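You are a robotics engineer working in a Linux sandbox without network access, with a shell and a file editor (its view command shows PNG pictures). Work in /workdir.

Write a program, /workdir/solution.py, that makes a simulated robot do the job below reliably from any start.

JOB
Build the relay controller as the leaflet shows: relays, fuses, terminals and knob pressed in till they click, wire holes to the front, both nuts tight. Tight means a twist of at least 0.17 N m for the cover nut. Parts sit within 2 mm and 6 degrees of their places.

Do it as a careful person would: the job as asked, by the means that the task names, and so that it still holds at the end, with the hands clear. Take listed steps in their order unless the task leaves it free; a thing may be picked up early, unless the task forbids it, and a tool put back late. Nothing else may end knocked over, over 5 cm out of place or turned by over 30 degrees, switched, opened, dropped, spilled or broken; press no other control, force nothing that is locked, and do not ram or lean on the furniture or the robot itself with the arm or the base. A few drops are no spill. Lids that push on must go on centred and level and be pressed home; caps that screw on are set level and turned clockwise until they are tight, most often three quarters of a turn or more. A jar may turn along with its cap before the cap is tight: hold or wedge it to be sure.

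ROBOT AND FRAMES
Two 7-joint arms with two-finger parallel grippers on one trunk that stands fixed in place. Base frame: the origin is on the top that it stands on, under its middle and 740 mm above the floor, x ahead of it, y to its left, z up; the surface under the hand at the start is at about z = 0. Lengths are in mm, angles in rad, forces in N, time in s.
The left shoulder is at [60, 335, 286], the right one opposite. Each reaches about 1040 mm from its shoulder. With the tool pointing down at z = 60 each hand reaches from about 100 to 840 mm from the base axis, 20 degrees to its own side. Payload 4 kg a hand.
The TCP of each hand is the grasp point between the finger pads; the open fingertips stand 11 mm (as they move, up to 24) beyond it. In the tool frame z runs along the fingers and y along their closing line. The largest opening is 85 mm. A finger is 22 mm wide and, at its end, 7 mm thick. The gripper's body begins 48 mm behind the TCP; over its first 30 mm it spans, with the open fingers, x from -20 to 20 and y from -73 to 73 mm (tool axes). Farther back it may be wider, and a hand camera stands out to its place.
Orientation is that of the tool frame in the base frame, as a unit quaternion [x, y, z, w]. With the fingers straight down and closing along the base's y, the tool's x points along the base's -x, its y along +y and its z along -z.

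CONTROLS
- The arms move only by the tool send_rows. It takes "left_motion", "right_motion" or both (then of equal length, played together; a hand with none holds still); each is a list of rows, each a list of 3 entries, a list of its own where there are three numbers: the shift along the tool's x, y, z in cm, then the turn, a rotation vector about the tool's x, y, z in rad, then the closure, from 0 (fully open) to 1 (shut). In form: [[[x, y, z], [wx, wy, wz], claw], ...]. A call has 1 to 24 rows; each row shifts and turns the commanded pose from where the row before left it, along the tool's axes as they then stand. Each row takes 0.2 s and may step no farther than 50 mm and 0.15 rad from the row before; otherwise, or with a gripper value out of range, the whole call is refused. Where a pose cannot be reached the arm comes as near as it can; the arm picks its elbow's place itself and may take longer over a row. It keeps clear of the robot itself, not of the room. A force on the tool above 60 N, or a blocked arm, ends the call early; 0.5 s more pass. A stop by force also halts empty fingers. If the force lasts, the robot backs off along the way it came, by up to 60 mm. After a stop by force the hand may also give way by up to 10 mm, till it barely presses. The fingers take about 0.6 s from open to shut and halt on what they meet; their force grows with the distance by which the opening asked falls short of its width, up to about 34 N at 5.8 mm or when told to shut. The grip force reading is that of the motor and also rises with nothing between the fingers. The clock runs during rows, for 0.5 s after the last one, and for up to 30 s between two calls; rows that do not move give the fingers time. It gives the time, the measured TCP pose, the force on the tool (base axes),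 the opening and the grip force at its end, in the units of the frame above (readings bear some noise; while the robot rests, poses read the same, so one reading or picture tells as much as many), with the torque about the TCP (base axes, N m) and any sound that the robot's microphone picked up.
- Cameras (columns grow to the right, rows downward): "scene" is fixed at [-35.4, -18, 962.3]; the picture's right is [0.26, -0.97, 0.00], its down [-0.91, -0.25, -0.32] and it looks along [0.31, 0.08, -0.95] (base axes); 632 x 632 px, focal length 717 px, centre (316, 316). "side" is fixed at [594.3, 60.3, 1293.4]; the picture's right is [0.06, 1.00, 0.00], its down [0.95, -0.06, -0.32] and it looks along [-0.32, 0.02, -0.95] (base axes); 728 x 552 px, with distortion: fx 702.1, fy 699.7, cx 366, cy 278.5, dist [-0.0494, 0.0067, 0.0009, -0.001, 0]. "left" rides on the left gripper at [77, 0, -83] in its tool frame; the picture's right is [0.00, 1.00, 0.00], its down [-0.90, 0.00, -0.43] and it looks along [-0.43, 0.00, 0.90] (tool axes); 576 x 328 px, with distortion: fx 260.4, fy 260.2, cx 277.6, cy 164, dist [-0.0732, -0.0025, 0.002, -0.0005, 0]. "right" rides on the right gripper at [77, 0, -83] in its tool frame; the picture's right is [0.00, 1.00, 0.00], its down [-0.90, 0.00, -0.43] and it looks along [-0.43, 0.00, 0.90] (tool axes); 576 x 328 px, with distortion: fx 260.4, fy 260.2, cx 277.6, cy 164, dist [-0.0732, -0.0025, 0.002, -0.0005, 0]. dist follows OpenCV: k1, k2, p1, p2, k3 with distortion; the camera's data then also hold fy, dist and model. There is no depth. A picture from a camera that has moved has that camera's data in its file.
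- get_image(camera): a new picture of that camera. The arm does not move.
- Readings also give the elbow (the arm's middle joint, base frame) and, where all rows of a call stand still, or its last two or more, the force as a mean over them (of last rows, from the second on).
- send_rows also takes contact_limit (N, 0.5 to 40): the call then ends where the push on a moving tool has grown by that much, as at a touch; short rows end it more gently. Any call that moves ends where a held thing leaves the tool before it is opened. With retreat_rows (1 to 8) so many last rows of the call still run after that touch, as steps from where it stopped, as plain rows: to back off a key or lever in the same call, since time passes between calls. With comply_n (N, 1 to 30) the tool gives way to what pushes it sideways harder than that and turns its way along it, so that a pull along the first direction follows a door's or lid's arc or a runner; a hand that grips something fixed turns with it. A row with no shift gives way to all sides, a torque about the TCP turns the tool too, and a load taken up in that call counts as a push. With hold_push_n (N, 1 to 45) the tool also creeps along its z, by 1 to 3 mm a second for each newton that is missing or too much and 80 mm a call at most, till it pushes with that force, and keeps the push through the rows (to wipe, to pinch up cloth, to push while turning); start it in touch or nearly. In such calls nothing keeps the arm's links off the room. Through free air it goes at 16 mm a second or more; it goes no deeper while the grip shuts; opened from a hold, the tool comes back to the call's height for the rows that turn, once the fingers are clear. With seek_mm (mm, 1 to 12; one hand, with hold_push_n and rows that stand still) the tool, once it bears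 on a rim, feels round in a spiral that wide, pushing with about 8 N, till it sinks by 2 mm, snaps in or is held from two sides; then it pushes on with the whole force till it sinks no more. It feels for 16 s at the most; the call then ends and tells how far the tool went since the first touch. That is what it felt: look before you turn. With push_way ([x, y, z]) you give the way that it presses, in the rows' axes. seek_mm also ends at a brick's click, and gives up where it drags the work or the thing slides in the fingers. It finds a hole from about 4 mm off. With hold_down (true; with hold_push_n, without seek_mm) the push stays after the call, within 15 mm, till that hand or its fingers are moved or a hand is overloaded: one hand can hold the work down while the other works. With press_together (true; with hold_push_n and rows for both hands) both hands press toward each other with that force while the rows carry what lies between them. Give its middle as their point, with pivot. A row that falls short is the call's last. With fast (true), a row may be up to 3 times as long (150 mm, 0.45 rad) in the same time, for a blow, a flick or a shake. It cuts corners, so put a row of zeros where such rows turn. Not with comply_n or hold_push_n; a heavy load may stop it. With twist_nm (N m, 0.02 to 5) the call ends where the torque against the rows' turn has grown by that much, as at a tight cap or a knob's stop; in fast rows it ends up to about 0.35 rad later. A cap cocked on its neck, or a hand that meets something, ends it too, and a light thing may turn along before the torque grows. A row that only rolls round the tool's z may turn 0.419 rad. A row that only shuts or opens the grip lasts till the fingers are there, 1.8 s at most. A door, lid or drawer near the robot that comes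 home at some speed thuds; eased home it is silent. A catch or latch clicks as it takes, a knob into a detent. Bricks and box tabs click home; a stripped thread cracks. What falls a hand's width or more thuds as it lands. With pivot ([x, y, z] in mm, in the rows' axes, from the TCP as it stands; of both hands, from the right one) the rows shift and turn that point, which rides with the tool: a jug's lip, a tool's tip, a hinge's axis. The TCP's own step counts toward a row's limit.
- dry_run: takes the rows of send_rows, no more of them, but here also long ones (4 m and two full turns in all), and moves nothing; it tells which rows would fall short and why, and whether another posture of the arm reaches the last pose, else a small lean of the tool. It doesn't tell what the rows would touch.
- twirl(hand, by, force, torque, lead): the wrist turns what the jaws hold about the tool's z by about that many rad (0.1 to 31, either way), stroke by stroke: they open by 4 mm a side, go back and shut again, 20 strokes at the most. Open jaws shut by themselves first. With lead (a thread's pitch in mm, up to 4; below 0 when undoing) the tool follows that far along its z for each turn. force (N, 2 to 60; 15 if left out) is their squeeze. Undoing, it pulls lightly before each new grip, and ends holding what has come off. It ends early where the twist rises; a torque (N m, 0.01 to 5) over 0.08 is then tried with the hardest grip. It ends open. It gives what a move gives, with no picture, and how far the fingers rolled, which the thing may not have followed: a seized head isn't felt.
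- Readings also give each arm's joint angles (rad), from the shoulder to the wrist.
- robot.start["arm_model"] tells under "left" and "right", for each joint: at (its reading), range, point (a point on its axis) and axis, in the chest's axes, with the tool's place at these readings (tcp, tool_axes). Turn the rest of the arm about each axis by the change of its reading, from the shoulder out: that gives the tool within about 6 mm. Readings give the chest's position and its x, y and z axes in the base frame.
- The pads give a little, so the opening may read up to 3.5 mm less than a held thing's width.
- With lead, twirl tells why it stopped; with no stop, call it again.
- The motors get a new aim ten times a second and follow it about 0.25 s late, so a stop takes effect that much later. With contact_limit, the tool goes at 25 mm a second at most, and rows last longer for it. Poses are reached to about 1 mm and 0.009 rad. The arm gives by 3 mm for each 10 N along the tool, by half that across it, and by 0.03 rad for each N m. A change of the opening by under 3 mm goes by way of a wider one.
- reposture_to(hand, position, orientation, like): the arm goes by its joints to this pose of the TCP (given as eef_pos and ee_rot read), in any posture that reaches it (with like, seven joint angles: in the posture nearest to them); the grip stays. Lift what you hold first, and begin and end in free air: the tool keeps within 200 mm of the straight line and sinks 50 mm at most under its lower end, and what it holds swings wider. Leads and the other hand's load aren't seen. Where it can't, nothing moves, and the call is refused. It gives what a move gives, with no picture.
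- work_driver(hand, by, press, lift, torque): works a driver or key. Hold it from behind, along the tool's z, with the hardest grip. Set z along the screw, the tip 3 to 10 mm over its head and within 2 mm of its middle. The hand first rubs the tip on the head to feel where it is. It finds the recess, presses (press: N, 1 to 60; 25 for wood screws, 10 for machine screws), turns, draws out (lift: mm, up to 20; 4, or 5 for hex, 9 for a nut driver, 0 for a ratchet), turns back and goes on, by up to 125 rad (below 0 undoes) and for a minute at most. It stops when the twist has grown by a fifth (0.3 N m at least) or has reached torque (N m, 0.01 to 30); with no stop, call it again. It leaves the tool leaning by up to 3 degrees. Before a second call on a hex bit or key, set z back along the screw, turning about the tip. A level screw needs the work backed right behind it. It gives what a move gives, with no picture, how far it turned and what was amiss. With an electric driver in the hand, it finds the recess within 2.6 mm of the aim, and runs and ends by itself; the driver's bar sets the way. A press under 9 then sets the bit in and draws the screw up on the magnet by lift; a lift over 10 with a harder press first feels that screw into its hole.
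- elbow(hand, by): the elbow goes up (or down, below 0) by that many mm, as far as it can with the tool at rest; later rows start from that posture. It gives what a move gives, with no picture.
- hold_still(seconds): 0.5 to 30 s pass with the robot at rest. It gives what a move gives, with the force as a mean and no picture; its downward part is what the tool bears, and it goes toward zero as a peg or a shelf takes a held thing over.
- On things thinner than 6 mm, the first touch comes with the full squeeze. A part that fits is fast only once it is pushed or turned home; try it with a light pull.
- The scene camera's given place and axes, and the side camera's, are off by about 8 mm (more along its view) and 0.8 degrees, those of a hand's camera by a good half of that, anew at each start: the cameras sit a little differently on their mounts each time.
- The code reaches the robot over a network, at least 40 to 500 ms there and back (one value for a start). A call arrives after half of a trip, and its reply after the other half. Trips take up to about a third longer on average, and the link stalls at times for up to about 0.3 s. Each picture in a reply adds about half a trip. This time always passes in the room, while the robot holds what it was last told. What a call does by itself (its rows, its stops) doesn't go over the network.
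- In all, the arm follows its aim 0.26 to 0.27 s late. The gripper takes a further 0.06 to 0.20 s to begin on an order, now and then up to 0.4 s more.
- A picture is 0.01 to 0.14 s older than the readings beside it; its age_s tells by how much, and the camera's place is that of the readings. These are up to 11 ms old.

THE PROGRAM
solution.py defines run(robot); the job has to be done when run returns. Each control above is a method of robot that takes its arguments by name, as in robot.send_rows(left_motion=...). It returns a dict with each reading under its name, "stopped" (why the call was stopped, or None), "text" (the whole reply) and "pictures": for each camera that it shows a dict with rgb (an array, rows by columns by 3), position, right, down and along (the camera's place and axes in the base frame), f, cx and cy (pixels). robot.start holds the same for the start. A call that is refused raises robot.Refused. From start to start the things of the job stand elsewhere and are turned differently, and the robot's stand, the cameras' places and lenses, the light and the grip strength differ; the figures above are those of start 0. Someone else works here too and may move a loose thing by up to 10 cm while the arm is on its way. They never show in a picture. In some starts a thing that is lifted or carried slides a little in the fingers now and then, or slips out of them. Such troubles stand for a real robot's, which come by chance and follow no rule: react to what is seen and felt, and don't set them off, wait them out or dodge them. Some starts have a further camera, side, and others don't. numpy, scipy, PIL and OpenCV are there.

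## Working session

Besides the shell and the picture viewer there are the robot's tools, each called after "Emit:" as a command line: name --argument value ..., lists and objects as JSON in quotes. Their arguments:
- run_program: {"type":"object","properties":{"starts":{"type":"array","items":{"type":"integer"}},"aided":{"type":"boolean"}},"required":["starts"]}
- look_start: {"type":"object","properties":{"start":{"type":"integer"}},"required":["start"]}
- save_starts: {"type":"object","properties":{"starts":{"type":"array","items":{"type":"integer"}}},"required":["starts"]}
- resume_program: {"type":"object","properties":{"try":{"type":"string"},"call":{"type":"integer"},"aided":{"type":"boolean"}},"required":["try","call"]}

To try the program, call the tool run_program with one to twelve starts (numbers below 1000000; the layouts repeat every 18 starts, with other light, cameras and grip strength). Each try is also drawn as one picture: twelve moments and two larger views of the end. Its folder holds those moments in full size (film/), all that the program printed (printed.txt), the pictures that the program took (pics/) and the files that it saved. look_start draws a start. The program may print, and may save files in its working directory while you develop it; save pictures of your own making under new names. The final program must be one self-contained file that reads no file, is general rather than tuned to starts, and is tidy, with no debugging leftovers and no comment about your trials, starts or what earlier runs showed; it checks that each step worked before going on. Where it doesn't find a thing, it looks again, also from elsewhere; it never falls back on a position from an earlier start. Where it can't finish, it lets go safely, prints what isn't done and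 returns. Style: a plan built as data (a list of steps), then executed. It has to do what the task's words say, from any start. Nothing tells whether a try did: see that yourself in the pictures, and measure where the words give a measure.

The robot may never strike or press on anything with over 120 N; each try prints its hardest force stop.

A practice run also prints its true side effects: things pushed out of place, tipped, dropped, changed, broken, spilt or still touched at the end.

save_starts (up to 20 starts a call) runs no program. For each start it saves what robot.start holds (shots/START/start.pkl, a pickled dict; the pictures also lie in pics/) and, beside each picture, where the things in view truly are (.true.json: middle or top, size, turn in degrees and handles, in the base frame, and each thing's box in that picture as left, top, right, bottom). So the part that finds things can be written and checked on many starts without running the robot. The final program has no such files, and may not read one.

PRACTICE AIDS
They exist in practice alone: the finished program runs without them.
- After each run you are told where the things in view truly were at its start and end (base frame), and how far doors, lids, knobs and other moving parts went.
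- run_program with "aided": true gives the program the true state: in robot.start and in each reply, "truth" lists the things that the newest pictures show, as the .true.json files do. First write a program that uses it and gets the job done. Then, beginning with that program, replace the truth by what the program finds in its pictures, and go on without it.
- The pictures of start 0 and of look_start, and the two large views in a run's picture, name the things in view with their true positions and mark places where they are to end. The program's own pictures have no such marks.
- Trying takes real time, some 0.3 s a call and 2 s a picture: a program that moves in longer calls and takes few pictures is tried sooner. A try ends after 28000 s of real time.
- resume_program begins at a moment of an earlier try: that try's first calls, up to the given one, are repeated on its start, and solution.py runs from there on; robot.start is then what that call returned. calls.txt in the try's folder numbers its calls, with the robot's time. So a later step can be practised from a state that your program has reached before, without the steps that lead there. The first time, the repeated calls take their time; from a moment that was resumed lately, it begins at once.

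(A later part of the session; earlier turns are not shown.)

```bash
cd /workdir; cat src/d_scene.py
```

```text
# ---------------------------------------------------------------- what lies where

MAT_TOP, PAD_TOP, PLATE_TOP = 8.0, 14.0, 15.8
MAT_SIZE, PAD_SIZE = (249, 679), (179, 189)
MAP_CORNER, MAP_SIZE = np.array([-100, -620]), np.array([850, 1280])  # 1 mm cells
SMALL = [kind for kind in SIZES if kind not in ("board", "cover")]
LEAST_SCORE = 0.4
ROBOT = [corners((-100, -50, 0), (50, 50, 75)), corners((-100, -28, 0), (62, 28, 130)), corners((-60, -20, 0), (5, 20, 900)),
         corners((0, 275, 0), (120, 385, 700)), corners((0, -385, 0), (120, -275, 700))]


class Thing:
    """A loose part as last seen."""

    def __init__(self, kind, pose, score=1.0, askew=False, oriented=False):
        self.kind, self.pose, self.score = kind, pose, score
        self.askew = askew  # it may lean on something, and its pose is known only roughly
        self.oriented = oriented  # it is known which way round it is
        self.shape = SHAPES[kind]

    @property
    def middle(self):
        return apply(self.pose, (0, 0, SIZES[self.kind][2] / 2))

    def solids(self):
        return solids_of(self.shape, self.pose)


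def solids_of(shape, T):
    return [apply(T, hull) for hull in shape.hulls()]


def cells(points):
    """Row and column of the height map under each point."""
    index = np.clip(np.round(np.asarray(points)[..., :2] - MAP_CORNER), 0, MAP_SIZE - 1).astype(int)
    return index[..., 0], index[..., 1]


def raised(heights, points):
    """A copy of a height map that reaches up to these points, which lie about a cell apart."""
    tops = np.zeros_like(heights)
    np.maximum.at(tops, cells(points), points[:, 2])
    return np.maximum(heights, cv2.morphologyEx(tops, cv2.MORPH_CLOSE, np.ones((3, 3))))


def with_slabs(heights, slabs):
    """A copy of a height map with flat-topped solids standing in it."""
    for slab in slabs:
        heights = np.maximum(heights, filled(heights.shape, [np.stack(cells(slab)[::-1], 1)]) * np.float32(slab[:, 2].max()))
    return heights


def widened(heights, margin):
    return cv2.dilate(heights, cv2.getStructuringElement(cv2.MORPH_ELLIPSE if margin < 5 else cv2.MORPH_RECT, (2 * margin + 1,) * 2))


def clearance(heights, T, points):
    """How high the lowest of the points of a thing at T is above a height map."""
    points = apply(T, points)
    return (points[:, 2] - heights[cells(points)]).min()


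def centred(kind, middle, R):
    return frame(middle, R) @ frame((0, 0, -SIZES[kind][2] / 2))


def resting_poses(kind, spot, toppled):
    """The ways in which a small part may stand on the floor at that spot, or else lie there."""
    dx, dy, dz = SIZES[kind]
    on_front, on_back, upset, on_left, on_right = (turn(rad(v)) for v in (-90 * Y, 90 * Y, 180 * Y, -90 * X, 90 * X))
    sweep = 1 if kind in ROUND else 360 if kind in WIRE_HOLES else 180
    if not toppled:
        rests = [(np.eye(3), dz, sweep)]
    elif kind == "spacer":
        rests = [(on_back, dx, 180)]
    else:
        rests = [(upset, dz, sweep), (on_back, dx, 360)] + [(on_left, dy, 360)] * (kind not in ROUND)
        rests += [(on_front, dx, 360), (on_right, dy, 360)] * (kind in WIRE_HOLES)
        rests += [(turn(rad(45) * Y), 19.4, 360)] * (kind == "nut")  # on the rims of its head and its collar
        rests += [(np.eye(3), dz + 2 * BLADE_LENGTH, sweep)] * (kind == "relay")  # on its blades
    return [centred(kind, spot + height / 2 * Z, turn(yaw * Z) @ R)
            for R, height, sweep in rests for yaw in rad(np.arange(0, sweep, 15))]


@lru_cache(None)
def attitudes(kind):
    """Orientations about 20 degrees apart that show a small part in all the ways it can look."""
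    k = np.arange(100) + 0.5
    z, around = 1 - k / 50, k * np.pi * (3 - 5 ** 0.5)
    axes = np.c_[np.sqrt(1 - z * z) * np.cos(around), np.sqrt(1 - z * z) * np.sin(around), z]
    spins = rad(np.arange(0, 1 if kind in ROUND else 180, 22.5))
    return [swing(Z, axis) @ turn(spin * Z) for axis in axes[:50 if kind == "spacer" else 100] for spin in spins]


def share_of(views, colour, points):
    """How much of that colour the pictures show at these points."""
    shares = np.concatenate([[]] + [view.pick(view.colour(colour), view.project(points))[view.shows(points)] for view in views])
    return shares.sum() / (len(shares) + 1)


def score_of(views, shape, colour, T):
    """How well the pictures bear out a pose. A nut mirrors what is around it, which hides some of its edges;
    so does the dark mat with a black part, while a hole in the foam may feign one."""
    score = 0.6 * match(views, shape, colour, [T], 0.1)[0][0] + 0.4 * support(views, shape, T)
    if colour == "black":
        middle = shape.edges[:, :3].mean(0)
        outline, core = (apply(T, middle + size * (shape.edges[:, :3] - middle)) for size in (1, 0.6))
        score *= 1 + 0.3 * share_of(views, "all dark", outline) - share_of(views, "pink", core)
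    return score * (1.3 - 0.15 * abs(T[2, 2]) if shape is SHAPES["nut"] else 1)


def best_pose(views, kind, poses, radius, slack=LYING, keep=4, shape=None, least=LEAST_SCORE):
    """The best of some guesses once slid and fitted to the pictures, as a Thing; None if none is good."""
    shape, colour, things = shape or SHAPES[kind], COLOUR_OF[kind], []
    for _, T in match(views, shape, colour, poses, radius)[:keep] if poses else ():
        T = match(views, shape, colour, [T], 4)[0][1]
        T = fit(views, shape, T, slack, (3, 2, 2) if kind in SMALL else (5, 4, 3, 3, 2, 2))
        things.append(Thing(kind, T, score_of(views, shape, colour, T) - 0.04 * round(1 - T[2, 2])))
    return best_of(things, least)


def best_of(things, least=LEAST_SCORE):
    return max((thing for thing in things if thing and thing.score > least), key=lambda t: t.score, default=None)


def ways_round(thing):
    """The poses in which a plug-in part would have about the same outline."""
    turns = [0 * X, 180 * X] + [180 * Y, 180 * Z] * (thing.kind in WIRE_HOLES)
    quarters = [0 * X] + [90 * X] * (thing.kind == "green terminal")
    return [centred(thing.kind, thing.middle, thing.pose[:3, :3] @ turn(rad(q)) @ turn(rad(t))) for q in quarters for t in turns]


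def marks_score(views, kind, T):
    """How well the marks of a plug-in part at T show in the pictures; below 0 where they are missing."""
    score = 0.0
    for view in views:
        eye = apply(inv(T), view.eye)
        for points, marked, normals in patterns_of(kind):
            facing = (normals @ unit(eye - points.mean(0))).max()
            shown = ~SHAPES[kind].hides(eye, points + 0.1 * normals.sum(0)) & view.shows(apply(T, points))
            if facing > 0.2 and (shown & marked).sum() > 0.4 * marked.sum() and (shown & ~marked).sum() > 10:
                likeness = max(view.likeness(apply(T, points[shown] + by * Y), marked[shown]) for by in (0, 0.6, -0.6))
                score += min(1, 2 * facing) * shown.mean() * (likeness - 0.3)
    return score


def patches(view, mask, z, least, most, length=np.inf):
    """The patches of a mask, laid on the plane at height z, whose area (mm2) and length are in range."""
    found = []
    for pixels in blobs(mask & view.clear, 5):
        points = view.at_height(pixels, z)
        a, b = view.at_height(pixels.mean(0) + np.eye(2), z) - view.at_height(pixels.mean(0), z)
        if least < len(pixels) * norm(np.cross(a, b)) < most and np.ptp(points, axis=0).max() < length:
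            found.append((pixels.mean(0), points))
    return found


def closed(mask, size):
    return cv2.morphologyEx(mask.astype(np.uint8), cv2.MORPH_CLOSE, np.ones((size, size), np.uint8)) > 0


def opened(mask, size):
    return ~closed(~mask, size)


def main_axis(points):
    return np.linalg.svd(points - points.mean(0), full_matrices=False)[2][0]


def see_plate(view, build):
    """The plate with what is built on it, found by its orange stripe."""
    found = []
    for z in (PLATE_TOP - 8, PLATE_TOP, PLATE_TOP + 8):
        for _, points in patches(view, view.colour("stripe") > 0.4, z, 50, 500, 75):
            axis = main_axis(points)
            if np.ptp(points @ axis) > 35 and np.ptp(points @ np.cross(axis, Z)) < 14:
                poses = [level(points.mean(0), yaw) @ frame((56, 0, 0))
                         for yaw in np.arctan2(axis[1], axis[0]) + rad(np.array([-92, -90, -88, 88, 90, 92]))]
                poses = [T for T in poses if view.shows(apply(T, build.edges[:, :3] * (1, 1, 0))).mean() > 0.55]
                found.append(best_pose([view], "plate", poses, 9, STANDING, 1, build))
    return best_of(found)


def cover_marks(view, z):
    """Where the dark label in the cover's pale top may be, if at height z: its middle and its long axis."""
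    value = cv2.GaussianBlur(view.rgb[..., 1].astype(np.float32), (0, 0), 1)
    dark = value < 0.72 * cv2.dilate(value, np.ones((25, 25)))
    for _, points in patches(view, closed(dark, 3) & (view.colour("blue") < 0.5), z, 900, 2600, 85):
        axis = main_axis(points)
        if np.ptp(points @ axis) > 50 and np.ptp(points @ np.cross(axis, Z)) < 42:
            yield points.mean(0), axis


def board_marks(view, z):
    """The same for the board's pair of green sockets."""
    sockets = [points.mean(0) for _, points in patches(view, closed(view.colour("green") > 0.4, 5), z, 150, 1100, 50)]
    return [((a + b) / 2, a - b) for i, a in enumerate(sockets) for b in sockets[:i] if 36 < norm(a - b) < 64]


def see_large(view, kind, steepest=0, raised_by=0):
    """The board or the cover, found by its mark; it may be tilted by so many degrees and lie higher than usual."""
    marks, z, mark = (cover_marks, 66, (0, 16, 58)) if kind == "cover" else (board_marks, 24, (-35, 0, 6))
    tilts = [turn(rad(size) * np.array([np.cos(a), np.sin(a), 0])) for size in range(0, steepest + 1, 7)
             for a in np.linspace(0, 2 * np.pi, max(1, size - 1), endpoint=False)]
    return best_of(best_pose([view], kind, [
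        level(middle, np.arctan2(axis[1], axis[0]) + spin) @ frame(R=R) @ inv(frame(mark))
        for R in tilts for spin in rad(np.array([-95, -90, -85, 85, 90, 95]))], 13, FREE, 6 if steepest else 2)
        for middle, axis in marks(view, z + raised_by))


class Scene:
    """The table as far as it is known: the ground, the loose parts and the controller so far."""

    def __init__(self):
        self.ground, self.mapped = with_slabs(np.zeros(MAP_SIZE, np.float32), ROBOT), False
        self.things = []
        self.plate = None
        self.fitted = ()
        self.least_score = LEAST_SCORE  # that a small part must reach to count as seen

    def all_of(self, kind):
        return [thing for thing in self.things if thing.kind == kind]

    @property
    def build(self):
        return assembly(self.fitted)

    def heights(self, things=None):
        placed = [(thing.shape, thing.pose) for thing in (self.things if things is None else things)]
        if self.plate is not None:
            placed += [(SHAPES[kind], self.plate @ frame(place)) for kind, place in (("plate", (0, 0, 0)),) + self.fitted]
        return raised(self.ground, np.vstack([np.zeros((0, 3))] + [apply(T, shape_skin(shape, 0.9)) for shape, T in placed]))

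    def free_spots(self, thing, about_y):
        """Spots with room all round to set a thing down, the handiest first. A large one may lie across the mat's edge."""
        heights = self.heights([other for other in self.things if other is not thing])
        small = thing.kind in SMALL
        radius, grounds = (32, (heights == 0, heights == MAT_TOP)) if small else (98, (heights <= MAT_TOP,))
        room = sum(cv2.distanceTransform(ground.astype(np.uint8), cv2.DIST_L2, 3) for ground in grounds)
        tall = cv2.distanceTransform((heights < 35).astype(np.uint8), cv2.DIST_L2, 3)
        x, y = np.indices(MAP_SIZE) + MAP_CORNER[:, None, None]
        merit = np.minimum(room, radius + 18) + 0.4 * np.minimum(tall, 130) - 0.08 * np.hypot(2 * (x - 300), y - about_y)
        merit[(room < radius) | (x < 150) | (x > 480) | (abs(y) > 470)] = -np.inf
        heights = heights if small else widened(heights, 45)
        for _ in range(3):
            at = np.unravel_index(merit.argmax(), merit.shape)
            if merit[at] > -np.inf:
                yield np.array([x[at], y[at], heights[at]], float)
            merit[np.hypot(x - x[at], y - y[at]) < 150] = -np.inf

    def large_things(self):
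        return [thing for thing in self.things if thing.kind not in SMALL]

    def large_solids(self):
        return solids_of(self.build, self.plate) + [solid for thing in self.large_things() for solid in thing.solids()]

    def map_ground(self, views):
        """Enters the mat, the foam and the standing leaflet into the height map."""
        grid = np.stack(np.meshgrid(np.arange(70, 700, 1.0), np.arange(-560, 620, 1.0), indexing="ij"), -1)
        views = [view.without(self.large_solids(), 3) for view in views]

        def regions(colour, z, close, trim):
            votes, seen = np.zeros((2, *grid.shape[:2]))
            for view in views:
                pixels = np.array([view.project(np.c_[row, np.full(len(row), z)]) for row in grid], np.float32)
                weight = view.pick(view.clear, pixels) / (1e4 + ((grid - view.eye[:2]) ** 2).sum(2)) ** 2
                votes += weight * cv2.remap(view.colour(colour), pixels, None, cv2.INTER_LINEAR)
                seen += weight
            mask = opened(closed(votes > 0.5 * seen, close), trim)
            return sorted((grid[p[:, 1], p[:, 0]].astype(np.float32) for p in blobs(mask, 120)), key=len)[::-1]

        def slab(points, top, size=None):
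            middle, sides, angle = box = cv2.minAreaRect(points)
            if size is None or norm(np.sort(sides) - size) > 40:
                return np.c_[cv2.boxPoints(box), np.full(4, top)]
            shape = Shape(8).box(0, 0, *size, -1, 0, foot=False)
            poses = [fit(views, shape, level((*middle, top), rad(angle + spin)), LYING, (6, 5, 4, 3, 2)) for spin in (0, 90)]
            T = max(poses, key=lambda T: support(views, shape, T))
            log("slab", sides, ps(T), support(views, shape, T))  # DBG
            return solids_of(shape, T)[0].round()

        slabs = [slab(points, MAT_TOP, MAT_SIZE) for points in regions("grey", MAT_TOP, 3, 9)[:1]]
        slabs += [slab(points, *((PLATE_TOP,) if i else (PAD_TOP, PAD_SIZE)))
                  for i, points in enumerate(regions("pink", PAD_TOP, 3, 3))]
        self.ground = with_slabs(np.zeros_like(self.ground), ROBOT + slabs)
        for points in regions("pale", 0, 9, 19)[:1]:
            if len(points) > 5000:
                self.add_leaflet(cv2.convexHull(points)[:, 0])

    def add_leaflet(self, outline):
        """The leaflet rises from its foot, the long side of its outline that faces the robot.
        It is entered steeper than it stands, to keep the wrist away."""
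        sides = np.roll(outline, -1, 0) - outline
        along = unit(sides[np.argmax(-sides[:, 1] - abs(sides[:, 0]))])
        back = np.array([-along[1], along[0]])
        foot = (outline @ back).min()
        ends = outline[outline @ back < foot + 15] @ along
        x, y = np.indices(MAP_SIZE, np.float32) + MAP_CORNER[:, None, None]
        behind, beside = x * back[0] + y * back[1] - foot, x * along[0] + y * along[1]
        within = (beside > ends.min() - 12) & (beside < ends.max() + 12)
        self.ground = np.maximum(self.ground, within * np.clip(2.4 * behind + 4, 0, 290)).astype(np.float32)

    def suspects(self, views, kind, floor, near, radius, spots=()):
        """Spots at which a small part may be, each with the pictures of one camera that show it best."""
        solids = self.large_solids()[1:]
        spots = ([] if near is None else [np.r_[near[:2], floor[cells(near)]]]) + list(spots)
        spots += [landing(view, pixel, floor, kind) for view in views for pixel in clues(view.without(solids, 1), kind)]
        spots = [spot for spot in spots if spot is not None and (near is None or norm((spot - near)[:2]) < radius)]
        while spots:
            spot = np.mean([other for other in spots if norm(other - spots[0]) < 11], 0)
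            spots = [other for other in spots[1:] if norm(other - spot) > 9]
            witnesses = [view for view in views if view.shows(spot + corners((-7, -7, 8), (7, 7, 16))).mean() > 0.6]
            witnesses.sort(key=lambda view: norm(view.eye - spot) ** 2 / (view.eye - spot)[2])
            if witnesses:
                yield spot, [view for view in witnesses if view.lens is witnesses[0].lens][:3]

    def sight(self, views, missing, near=None, radius=np.inf, sure=0.62):
        """Small parts of the missing kinds that rest on level ground and are not yet known, best first.
        Where standing parts score as sure, no lying ones are tried."""
        floor = self.heights(self.large_things())
        views = [view.without([], 0, floor) for view in views]
        known, found, kept = [thing for thing in self.things if thing.kind in SMALL], [], []
        suspects = [(kind, *suspect) for kind in SMALL if kind in missing for suspect in self.suspects(views, kind, floor, near, radius)]
        for toppled in (False, True):
            for kind, spot, witnesses in suspects:
                certain = [thing for thing in found if thing.score > sure]
                enough = toppled and sum(thing.kind == kind for thing in certain) >= missing.count(kind)
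                if not enough and not any(norm((thing.middle - spot)[:2]) < 11 for thing in known + certain):
                    levels = np.unique(np.round(floor[cells(spot + 7 * np.array([0 * X, X, -X, Y, -Y]))]))
                    poses = [T for z in levels[levels < spot[2] + 9][-2:] for T in resting_poses(kind, np.r_[spot[:2], z], toppled)]
                    thing = best_pose(witnesses, kind, poses, 8, keep=8 if toppled else 3, least=self.least_score)
                    found += [thing] if thing and plausible(witnesses, floor, thing) else []
        for thing in sorted(found, key=lambda thing: -thing.score):
            if not any(overlap(thing, other) for other in known + kept):
                kept.append(thing)
        return kept

    def likely_perches(self, views, kind, floor):
        """Spots on top of the large things at which the pictures show most of a part's colour."""
        x, y = np.indices(MAP_SIZE)[:, ::12, ::12] + MAP_CORNER[:, None, None]
        spots = np.dstack([x, y, cv2.medianBlur(floor, 5)[::12, ::12]])[with_slabs(0 * floor, self.large_solids())[::12, ::12] > 0]
        if kind == "nut":
            return spots
        shown = np.array([view.shows(spots + 8 * Z) for view in views])
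        colours = np.array([view.pick(view.colour(COLOUR_OF[kind]), view.project(spots + 8 * Z)) for view in views])
        return spots[np.argsort(-(shown * colours).sum(0) / (shown.sum(0) + 1))[:16]]

    def search(self, views, kind, near=None, radius=np.inf):
        """A further small part in any pose, as one that has fallen onto or against something; None if none is seen."""
        floor, shape, colour = self.heights(), SHAPES[kind], COLOUR_OF[kind]
        views = [view.without([], 0, floor) for view in views]
        known = [(self.build, self.plate)] + [(thing.shape, thing.pose) for thing in self.things]
        unexplained = {view: view.without_edges(known) for view in views}
        guesses, deepened, found = [], [], []
        for spot, witnesses in self.suspects(views, kind, floor, near, radius, self.likely_perches(views, kind, floor)):
            witnesses = [unexplained[view] for view in witnesses]
            poses = [centred(kind, spot + (3 + min(SIZES[kind]) / 2) * Z, R) for R in attitudes(kind)]
            poses = [shifted(T, np.clip(-clearance(floor, T, shape_skin(shape, 3)), -3, 9) * Z) for T in poses]
            guesses += [(score, T, view, witnesses) for view in witnesses[:2] for score, T in match([view], shape, colour, poses, 8)[:4]]
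        for _, T, view, witnesses in sorted(guesses, key=lambda guess: -guess[0])[:400]:
            ray = unit(T[:3, 3] - view.eye)
            deepened.append((*match(witnesses, shape, colour, [T], 14, np.array([ray, unit(np.cross(ray, X))]))[0], witnesses))
        for _, T, witnesses in sorted(deepened, key=lambda guess: -guess[0])[:60]:
            T = fit(witnesses, shape, T, FREE, (4, 3, 3, 2, 2))
            thing = Thing(kind, T, score_of(witnesses, shape, colour, T) - 0.08, askew=True)
            found += [thing] if plausible(witnesses, floor, thing) else []
        log("search", kind, len(guesses), *["%.2f %s" % (t.score, ps(t.pose)) for t in sorted(found, key=lambda t: -t.score)[:1]])  # DBG
        return best_of(found, self.least_score)

    def rank_ways_round(self, views, thing):
        """The ways round in which a plug-in part may be, as (score, pose), best first.
        Its blades sink into nothing but the foam or a socket, and only they can hold it up above the floor."""
        floor = self.heights([other for other in self.things if other is not thing])
        views, ranked = [view.without([], 0, floor) for view in views], []
        ground = floor[cells(thing.middle)]
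        afloat = thing.middle[2] - SIZES[thing.kind][2] / 2 - ground > BLADE_LENGTH / 2
        for T in ways_round(thing):
            expected = 0.3 if ground >= PAD_TOP or afloat else -1.0
            ranked.append((marks_score(views, thing.kind, T) + expected * (T[2, 2] > 0.95), T))
        log("ways round", thing.kind, *["%.2f z%s x%s" % (s, T[:3, 2].round(1), T[:3, 0].round(1)) for s, T in sorted(ranked, key=lambda entry: -entry[0])[:2]])  # DBG
        return sorted(ranked, key=lambda entry: -entry[0])

    def sight_in_place(self, views, kind, place):
        """A small part that stands in its place or on its way into it; None if the pictures show none."""
        views = [view.without_edges([(self.build, self.plate)]) for view in views]
        poses = [self.plate @ frame(place + up * Z) for up in np.arange(0, 15, 2.5)]
        thing = best_pose(views, kind, poses, 1.5, STANDING * (1, 1, 0.1 * (kind not in ROUND), 0.03, 0.03, 0.1), 3)
        log("in place", kind, len(views), thing and ("%.2f" % thing.score, (inv(self.plate) @ thing.pose)[:3, 3] - place))  # DBG
        return thing if thing and norm((inv(self.plate) @ thing.pose)[:2, 3] - place[:2]) < 3 else None

    def sight_large(self, views, kind, guesses=()):
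        """The board or the cover as these pictures show it; None if they do not."""
        thing = best_pose(views, kind, list(guesses), 12, FREE, 1)
        for steepest, raised_by in ((14 * (kind == "board"), 0), (14, 14), (28, 30)):
            if not thing or thing.score < (0.53 if kind == "board" else 0.62):
                first = best_of(see_large(view, kind, steepest, raised_by) for view in views)
                seeing = first and [view for view in views if view.shows(first.solids()[0]).mean() > 0.4]
                thing = best_of([thing, best_pose(seeing, kind, [first.pose], 4, FREE) or first if seeing else first])
        return best_of([thing], 0.46)


def clues(view, kind):
    """Pixels at which a small part of this kind may be."""
    dx, dy, dz = SIZES[kind]
    if kind == "nut":
        value = view.rgb.max(2)
        stands_out = abs(value.astype(int) - cv2.medianBlur(value, 61)) > 20
        masks = [stands_out & (view.colour("pale") > 0.3), view.colour("pale") > 0.5]
    else:
        masks = [view.colour(colour) > 0.5 for colour in (("red", "black") if kind == "knob" else (COLOUR_OF[kind],))]
    if COLOUR_OF[kind] == "black":
        masks.append(opened(closed(view.colour("dark edge") > 0.5, 5), 7))
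    return [pixel for mask in masks
            for pixel, _ in patches(view, closed(mask, 3), 20, 0.3 * dx * dy, 2.8 * dy * dz, 1.7 * norm(SIZES[kind]))]


def landing(view, pixel, floor, kind):
    """The spot of floor under a part that is seen at this pixel."""
    heights = np.arange(75.0, -1, -1)
    line = view.at_height(np.tile(pixel, (len(heights), 1)), heights[:, None] + 0.55 * SIZES[kind][2])
    under = floor[cells(line)]
    i = np.argmax(under >= heights)
    if i > 0 and under[i] < 17 and 70 < line[i, 0] < 700 and abs(line[i, 1]) < 600:
        return np.r_[line[i, :2], under[i]]
    return None


def plausible(views, floor, thing):
    """Whether a thing is neither sunk into the floor nor afloat above it, and shows edges all round."""
    points = apply(thing.pose, shape_skin(thing.shape, 3))
    above = points[:, 2] - floor[cells(points)]
    return (above < -4).mean() < 0.12 and above.min() < BLADE_LENGTH + 1 and weakest_support(views, thing.shape, thing.pose) > 0.28


def overlap(a, b):
    return norm((a.middle - b.middle)[:2]) < (min(SIZES[a.kind]) + min(SIZES[b.kind])) / 2
```

```bash
cd /workdir; cat src/c_vision.py
```

```text
# ---------------------------------------------------------------- pictures

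MOUNT = frame((77, 0, -83), np.array([(0, 1, 0), (-0.9029, 0, -0.4298), (-0.4298, 0, 0.9029)]).T)
GAMMA = 2.2
LYING = np.array([0, 0, 0.5, 30, 30, 0.01])  # how far a pose may be off: three turns, three shifts
STANDING = np.array([0, 0, 0.5, 30, 30, 30])
FREE = np.array([0.5, 0.5, 0.5, 30, 30, 30])


def ramp(values, low, high):
    return np.clip((values - low) / (high - low), 0, 1)


def filled(shape, outlines):
    mask = np.zeros(shape, np.uint8)
    for outline in outlines:
        cv2.fillConvexPoly(mask, cv2.convexHull(np.round(outline).astype(np.int32)), 1)
    return mask


class View:
    """A picture from a hand camera. The lens object holds that camera's calibration."""

    def __init__(self, picture, lens, opening):
        self.lens, self.opening = lens, opening
        self.rgb = np.array(picture["rgb"], np.uint8)
        self.light = cv2.GaussianBlur((self.rgb / np.float32(255)) ** GAMMA, (0, 0), 0.6)
        u, _, v = np.linalg.svd(np.array([picture[axis] for axis in ("right", "down", "along")], float).T)
        self.tool = frame(picture["position"], u @ v) @ inv(MOUNT)
        self.focal = np.array([picture["f"], picture.get("fy", picture["f"])], float)
        self.centre = np.array([picture["cx"], picture["cy"]], float)
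        self.warp = np.array(picture.get("dist", np.zeros(5)), float)
        self.size = np.array(self.rgb.shape[1::-1])
        fingers = [apply(self.tool_pose, solid) for solid in gripper_solids(opening)[:10]]
        self.inside = np.pad(np.ones(self.size[::-1] - 6, bool), 3)
        self.clear = self.inside & ~self.covered(fingers, lens.doubt)
        self.cache, self.floor = {}, None

    @property
    def tool_pose(self):
        return shifted(self.tool, self.lens.offset)

    @property
    def pose(self):
        return self.tool_pose @ self.lens.mount

    @property
    def eye(self):
        return self.pose[:3, 3]

    def distort(self, xy):
        k1, k2, p1, p2, k3 = self.warp
        x, y = xy[..., 0], xy[..., 1]
        r = np.minimum(x * x + y * y, 3)
        gain = 1 + r * (k1 + r * (k2 + r * k3))
        return np.stack([x * gain + 2 * p1 * x * y + p2 * (r + 2 * x * x),
                         y * gain + 2 * p2 * x * y + p1 * (r + 2 * y * y)], -1)

    def project(self, points):
        pose = self.pose
        q = (points - pose[:3, 3]) @ pose[:3, :3]
        return self.distort(q[..., :2] / np.maximum(q[..., 2:], 5)) * self.focal + self.centre

    def ray(self, pixels):
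        xy = seen = (np.asarray(pixels, float) - self.centre) / self.focal
        for _ in range(8):
            xy = xy + seen - self.distort(xy)
        return unit(np.concatenate([xy, np.ones_like(xy[..., :1])], -1) @ self.pose[:3, :3].T)

    def at_height(self, pixels, z):
        ray = self.ray(pixels)
        return self.eye + ray * (z - self.eye[2]) / np.minimum(ray[..., 2:], -0.05)

    def pick(self, image, pixels):
        index = np.minimum(np.maximum(pixels + 0.5, 0), self.size - 1).astype(int)
        return image[index[..., 1], index[..., 0]]

    def shows(self, points):
        return self.pick(self.clear, self.project(points)) & self.unhidden(points)

    def unhidden(self, points):
        """Which points the floor, if there is one, leaves in sight."""
        if self.floor is None:
            return True
        way = points + unit(self.eye - points) * np.array([3, 6, 10, 16, 24, 34, 46])[:, None, None]
        return (way[..., 2] > self.floor[cells(way)] - 1).all(0)

    def covered(self, solids, margin):
        mask = filled(self.size[::-1], [self.project(solid) for solid in solids])
        return cv2.dilate(mask, np.ones((2 * margin + 1,) * 2, np.uint8)) > 0

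    def without(self, solids, margin=2, floor=None):
        """The same picture with these solids masked out; a floor (a height map) hides what is behind its steps."""
        view = copy.copy(self)
        view.clear, view.floor = self.clear & ~self.covered(solids, margin), floor
        return view

    def without_edges(self, placed):
        """The same picture with the edges of these known things, given as (shape, pose), masked out."""
        marks = np.zeros(self.clear.shape, np.uint8)
        for shape, T in placed:
            for pixel, normal in zip(*self.edges_of(shape, T)[1:3]):
                cv2.line(marks, *((pixel + side * normal[::-1] * (1, -1)).round().astype(int).tolist() for side in (-4, 4)), 1, 2)
        view = copy.copy(self)
        view.clear = self.clear & (marks == 0)
        return view

    def with_fingers(self):
        """The same picture with nothing masked out, to see what lies between the fingers."""
        view = copy.copy(self)
        view.clear = self.inside
        return view

    def colour(self, name):
        """How much each pixel looks like that colour, from 0 to 1."""
        if name not in self.cache:
            balanced = cv2.GaussianBlur(self.rgb / np.float32(255), (0, 0), 0.6) * self.lens.balance
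            self.cache[name] = (255 * COLOURS[name](*cv2.split(cv2.cvtColor(balanced, cv2.COLOR_RGB2HSV)))).astype(np.uint8)
        return self.cache[name] / np.float32(255)

    def evidence(self, colour, low, high):
        """For 16 outward directions, how well each pixel of a cut-out suits an inner edge, then an outline."""
        cut = np.ix_(*(np.clip(np.arange(low[i], high[i]), 0, self.size[i] - 1) for i in (1, 0)))
        dv, du = np.gradient(cv2.GaussianBlur(self.rgb[cut].astype(np.float32), (0, 0), 0.9), axis=(0, 1))
        uu, uv, vv = (du * du).sum(2), (du * dv).sum(2), (dv * dv).sum(2)
        peak = cv2.dilate(np.sqrt(uu + vv), np.ones((5, 5))) + 4
        slopes = [np.sqrt(np.maximum(c * c * uu + 2 * c * s * uv + s * s * vv, 0)) for c, s in COMPASS[:8]]
        edges = np.stack([np.maximum(slopes[i] - 0.6 * slopes[i - 4], 0) / peak for i in range(8)] * 2)
        if colour is None:
            return np.concatenate([edges, edges])
        dv, du = np.gradient(cv2.GaussianBlur(self.colour(colour)[cut], (0, 0), 1.2))
        steps = np.stack([np.clip(-4 * (c * du + s * dv), -0.5, 1) for c, s in COMPASS])
        if colour == "black":  # on the dark mat any edge may be part of the outline
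            steps = np.maximum(steps, 0.8 * edges * self.colour("all dark")[cut] - 0.01)
        return np.concatenate([edges, 0.6 * (edges + steps)])

    def likeness(self, points, marked):
        """How well the marked ones of these points stand out from the rest in the picture, from -1 to 1."""
        colours = cv2.remap(self.rgb, self.project(points)[None].astype(np.float32), None, cv2.INTER_LINEAR)[0]
        odd = norm(colours - np.median(colours[~marked], 0), axis=1)
        spread = np.cov(odd, marked)
        return spread[0, 1] / np.sqrt((spread[0, 0] + 9) * spread[1, 1])

    def edges_of(self, shape, T):
        """Visible edge points: in the room, in the picture, their normals there, and outline flags."""
        points, directions, outward = shape.seen_from(apply(inv(T), self.eye))
        points = apply(T, points)
        pixels, ahead, beside = self.project(points + np.array([0 * outward, directions, outward]) @ T[:3, :3].T / 10)
        normals = unit(ahead - pixels)[:, ::-1] * (1, -1)
        normals[((beside - pixels) * normals).sum(1) < 0] *= -1
        keep = self.pick(self.clear, pixels) & self.unhidden(points)
        return points[keep], pixels[keep], normals[keep], outward.any(1)[keep]

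    def misfit(self, shape, T, reach):
        """Edge points, their distance (px) from the picture's edges, its change per mm, and weights."""
        points, pixels, normals, _ = self.edges_of(shape, T)
        if not len(points):
            return points, np.zeros(0), np.zeros((0, 3)), np.zeros(0)
        steps = np.arange(-reach - 1, reach + 1.01, 0.5)
        across = pixels[:, None] + normals[:, None] * steps[:, None]
        along = 0.7 * normals[:, None, ::-1] * (1, -1)
        profile = sum(cv2.remap(self.light, (across + s * along).astype(np.float32), None, cv2.INTER_CUBIC)
                      for s in (1, -1)) / 2
        slope = norm(profile[:, 2:] - profile[:, :-2], axis=2)
        shown = 255 * np.maximum(profile, 0) ** (1 / GAMMA)
        contrast = norm(shown[:, 3:-1] - shown[:, 1:-3], axis=2)
        peaks = (slope[:, 1:-1] >= slope[:, 2:]) & (slope[:, 1:-1] > slope[:, :-2])
        merit = peaks * np.minimum(contrast, 15 + contrast / 3) * np.exp(-(steps[2:-2] / reach) ** 2)
        i, k = np.arange(len(points)), merit.argmax(1)
        a, b, c = slope[i, k], slope[i, k + 1], slope[i, k + 2]
        weights = ramp(contrast[i, k], 3, 18) * peaks[i, k]
        found = steps[k + 2] + np.clip(0.25 * (a - c) / np.minimum(a - 2 * b + c, -1e-9), -0.5, 0.5)
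        change = ((self.project(points + 0.01 * np.eye(3)[:, None]) - pixels) * normals).sum(2).T
        return points, -found, change / 0.01, weights


class Lens:
    """What has been learned of one hand camera: its true mount and its colour balance."""

    def __init__(self):
        self.mount = MOUNT
        self.offset = np.zeros(3)  # of the tool's reading from where the camera's data put the tool
        self.balance = np.ones(3, np.float32)
        self.doubt = 14  # pixels kept clear around the fingers

    def balance_on(self, views, plate):
        """The dark mat around the plate serves as a grey card."""
        ring = apply(plate, [(x, y, -8) for x in range(-90, 91, 5) for y in range(-115, 116, 5) if abs(x) > 70 or abs(y) > 100])
        pixels = np.vstack([view.pick(view.rgb, view.project(ring[view.shows(ring)])) for view in views])
        grey = pixels[(np.ptp(pixels, axis=1) < 0.25 * pixels.max(1)) & (pixels.max(1) < 135)]
        if len(grey) > 50:
            middle = np.median(grey, 0)
            self.balance = ((78 * middle.mean()) ** 0.5 / middle).astype(np.float32)
        for view in views:
            view.cache.clear()


def hue_near(hue, middle, width):
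    return ramp(abs((hue - middle + 180) % 360 - 180), width + 6, width - 2)


def pale(h, s, v):
    return ramp(v, 0.33, 0.5) * np.maximum(ramp(s, 0.16, 0.08), hue_near(h, 60, 35) * ramp(s, 0.32, 0.24))


def cream(h, s, v):
    """Pale; and where most things around are pale, warmer than those."""
    warmth = np.clip(128 + 255 * s * np.cos(rad(h - 50)), 0, 255).astype(np.uint8)
    warmer = ramp(warmth - np.float32(cv2.medianBlur(warmth, 61)), 6, 15)
    return pale(h, s, v) * np.maximum(warmer, ramp(cv2.blur(pale(h, s, v), (61, 61)), 0.5, 0.3))


COMPASS = np.array([(np.cos(a), np.sin(a)) for a in np.arange(16) * np.pi / 8], np.float32)
COLOURS = {
    "orange": lambda h, s, v: hue_near(h, 31, 11) * ramp(s, 0.3, 0.48) * ramp(v, 0.1, 0.18),
    "stripe": lambda h, s, v: hue_near(h, 20, 12) * ramp(s, 0.2, 0.4) * ramp(v, 0.25, 0.4),
    "red": lambda h, s, v: hue_near(h, 0, 11) * ramp(s, 0.3, 0.48) * ramp(v, 0.1, 0.18),
    "green": lambda h, s, v: hue_near(h, 130, 32) * ramp(s, 0.14, 0.3) * ramp(v, 0.08, 0.16),
    "blue": lambda h, s, v: hue_near(h, 232, 17) * ramp(s, 0.2, 0.4) * ramp(v, 0.1, 0.18),
    "pink": lambda h, s, v: hue_near(h, 0, 22) * ramp(s, 0.06, 0.12) * ramp(s, 0.42, 0.34) * ramp(v, 0.4, 0.5),
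    "pale": pale,
    "cream": cream,
    "grey": lambda h, s, v: ramp(v, 0.48, 0.4) * ramp(s, 0.22, 0.14),
    "black": lambda h, s, v: ramp(v, 0.28, 0.18) * ramp(s * v, 0.08, 0.05),
    "all dark": lambda h, s, v: cv2.erode(ramp(v, 0.5, 0.42) * ramp(s * v, 0.08, 0.05), np.ones((5, 5))),
    "dark edge": lambda h, s, v: COLOURS["all dark"](h, s, v) * ramp(abs(v - cv2.GaussianBlur(v, (0, 0), 2)), 0.006, 0.014),
}
COLOUR_OF = {"spacer": "cream", "nut": None, "knob": "black", "relay": "orange", "blue fuse": "blue",
             "red fuse": "red", "green terminal": "green", "supply terminal": "black", "board": None,
             "cover": "pale", "plate": None}


def blobs(mask, least):
    """The pixel lists of a mask's connected patches."""
    count, labels, stats, _ = cv2.connectedComponentsWithStats(mask.astype(np.uint8))
    return [np.argwhere(labels[y:y + h, x:x + w] == i)[:, ::-1] + (x, y)
            for i, (x, y, w, h, area) in enumerate(stats) if i and area >= least]


def moved_by(T, twist):
    return frame(T[:3, 3] + twist[3:], turn(twist[:3]) @ T[:3, :3])


def robust(misses, weights, reach):
    return weights / (1 + (misses / max(0.35, reach / 4)) ** 2)


def fit(views, shape, T, slack, reaches=(4, 3, 2, 2, 2), axes=np.eye(3)):
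    """The pose near T at which the shape's edges lie on those of the pictures."""
    basis = np.kron(np.eye(2), axes) * slack
    state = np.zeros(6)
    for reach in reaches:
        H, g = 0.5 * np.eye(6), 0.5 * state
        for view in views:
            points, misses, change, weights = view.misfit(shape, T, reach)
            J = np.hstack([np.cross(points - T[:3, 3], change), change]) @ basis
            weights = robust(misses, weights, reach)
            H, g = H + J.T @ (J * weights[:, None]), g + J.T @ (weights * misses)
        step = -np.linalg.solve(H, g)
        state, T = state + step, moved_by(T, basis @ step)
    return T


def borne_edges(views, shape, T):
    """For each visible edge point: how well the pictures bear it out, and the direction in which it fixes the shape."""
    misfits = [view.misfit(shape, T, 2) for view in views]
    return (np.concatenate([[]] + [np.sqrt(weights) * ramp(abs(misses), 1.1, 0.5) for _, misses, _, weights in misfits]),
            np.vstack([np.zeros((0, 3))] + [unit(change) for _, _, change, _ in misfits]))


def support(views, shape, T):
    """The share of the shape's visible edges that the pictures bear out."""
    borne, _ = borne_edges(views, shape, T)
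    return float(borne.sum() / max(len(borne), 20))


def weakest_support(views, shape, T):
    """That share in the direction in which it is least; it is low where a shape merely lies along a straight edge."""
    borne, ways = borne_edges(views, shape, T)
    spare = (0.05 * len(borne) + 1) * np.eye(3)
    return eigh(ways.T @ (ways * borne[:, None]) + spare * borne.sum() / max(len(borne), 20), ways.T @ ways + spare)[0][0]


def match(views, shape, colour, poses, radius, axes=np.eye(3)[:2]):
    """Slides each pose along two axes to where it suits the pictures best; gives (score, pose), best first."""
    middle = np.mean([apply(T, shape.edges[:, :3].mean(0)) for T in poses], 0)
    step = min((norm(middle - view.eye) / view.focal[0] for view in views), default=1.0)
    reach = np.arange(-np.ceil(radius / step), np.ceil(radius / step) + 1) * step
    shifts = np.stack(np.meshgrid(reach, reach), -1).reshape(-1, 2) @ axes
    totals, counts = np.zeros((len(poses), len(shifts))), np.full(len(poses), 10.0)
    for view in views:
        edges = [view.edges_of(shape, T) for T in poses]
        everywhere = np.vstack([pixels for _, pixels, _, _ in edges])
        if not len(everywhere):
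            continue
        moves = np.round(np.clip(view.project(middle + shifts) - view.project(middle), -99, 99)).astype(int)
        low = (everywhere.min(0) + moves.min(0)).astype(int) - 4
        maps = view.evidence(colour, low, (everywhere.max(0) + moves.max(0)).astype(int) + 5)
        strides = np.array([1, maps.shape[2]])
        for i, (_, pixels, normals, outline) in enumerate(edges):
            way = np.round(np.arctan2(normals[:, 1], normals[:, 0]) * 8 / np.pi).astype(int) % 16 + 16 * outline
            index = way * maps[0].size + (np.round(pixels).astype(int) - low) @ strides
            totals[i] += maps.ravel()[index[:, None] + moves @ strides].sum(0)
            counts[i] += len(pixels)
    found = [(total.max() / count, shifted(T, shifts[total.argmax()])) for total, count, T in zip(totals, counts, poses)]
    return sorted(found, key=lambda entry: -entry[0])


def calibrate(lens, views, shape, seen, height):
    """Fits a camera's mount and the pose of a level thing at a known height to what several views suggest."""
    marks = np.vstack(shape.hulls())
    sightings = [apply(inv(view.pose) @ T, marks) for view, T in zip(views, seen)]
    T = shifted(seen[0], (height - seen[0][2, 3]) * Z)
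    for reach in (0, 0, 0, 5, 4, 3, 3, 2, 2, 2):
        H, g = np.diag([1e3] * 3 + [0.01] * 3 + [1e12, 1e12, 1, 0.001, 0.001, 1e9]), np.zeros(12)
        for view, sighting in zip(views, sightings):
            if reach:
                points, misses, change, weights = view.misfit(shape, T, reach)
                weights = robust(misses, weights, reach)
            else:
                points, change = np.repeat(apply(T, marks), 3, 0), np.tile(np.eye(3), (len(marks), 1))
                misses = (apply(T, marks) - apply(view.pose, sighting)).ravel()
                weights = np.ones(len(misses))
            R = view.pose[:3, :3]
            J = np.hstack([-np.cross(points - view.eye, change) @ R, -change @ R,
                           np.cross(points - T[:3, 3], change), change])
            H, g = H + J.T @ (J * weights[:, None]), g + J.T @ (weights * misses)
        step = -np.linalg.solve(H, g)
        lens.mount, T = lens.mount @ frame(step[3:6], turn(step[:3])), moved_by(T, step[6:])
    return T
```

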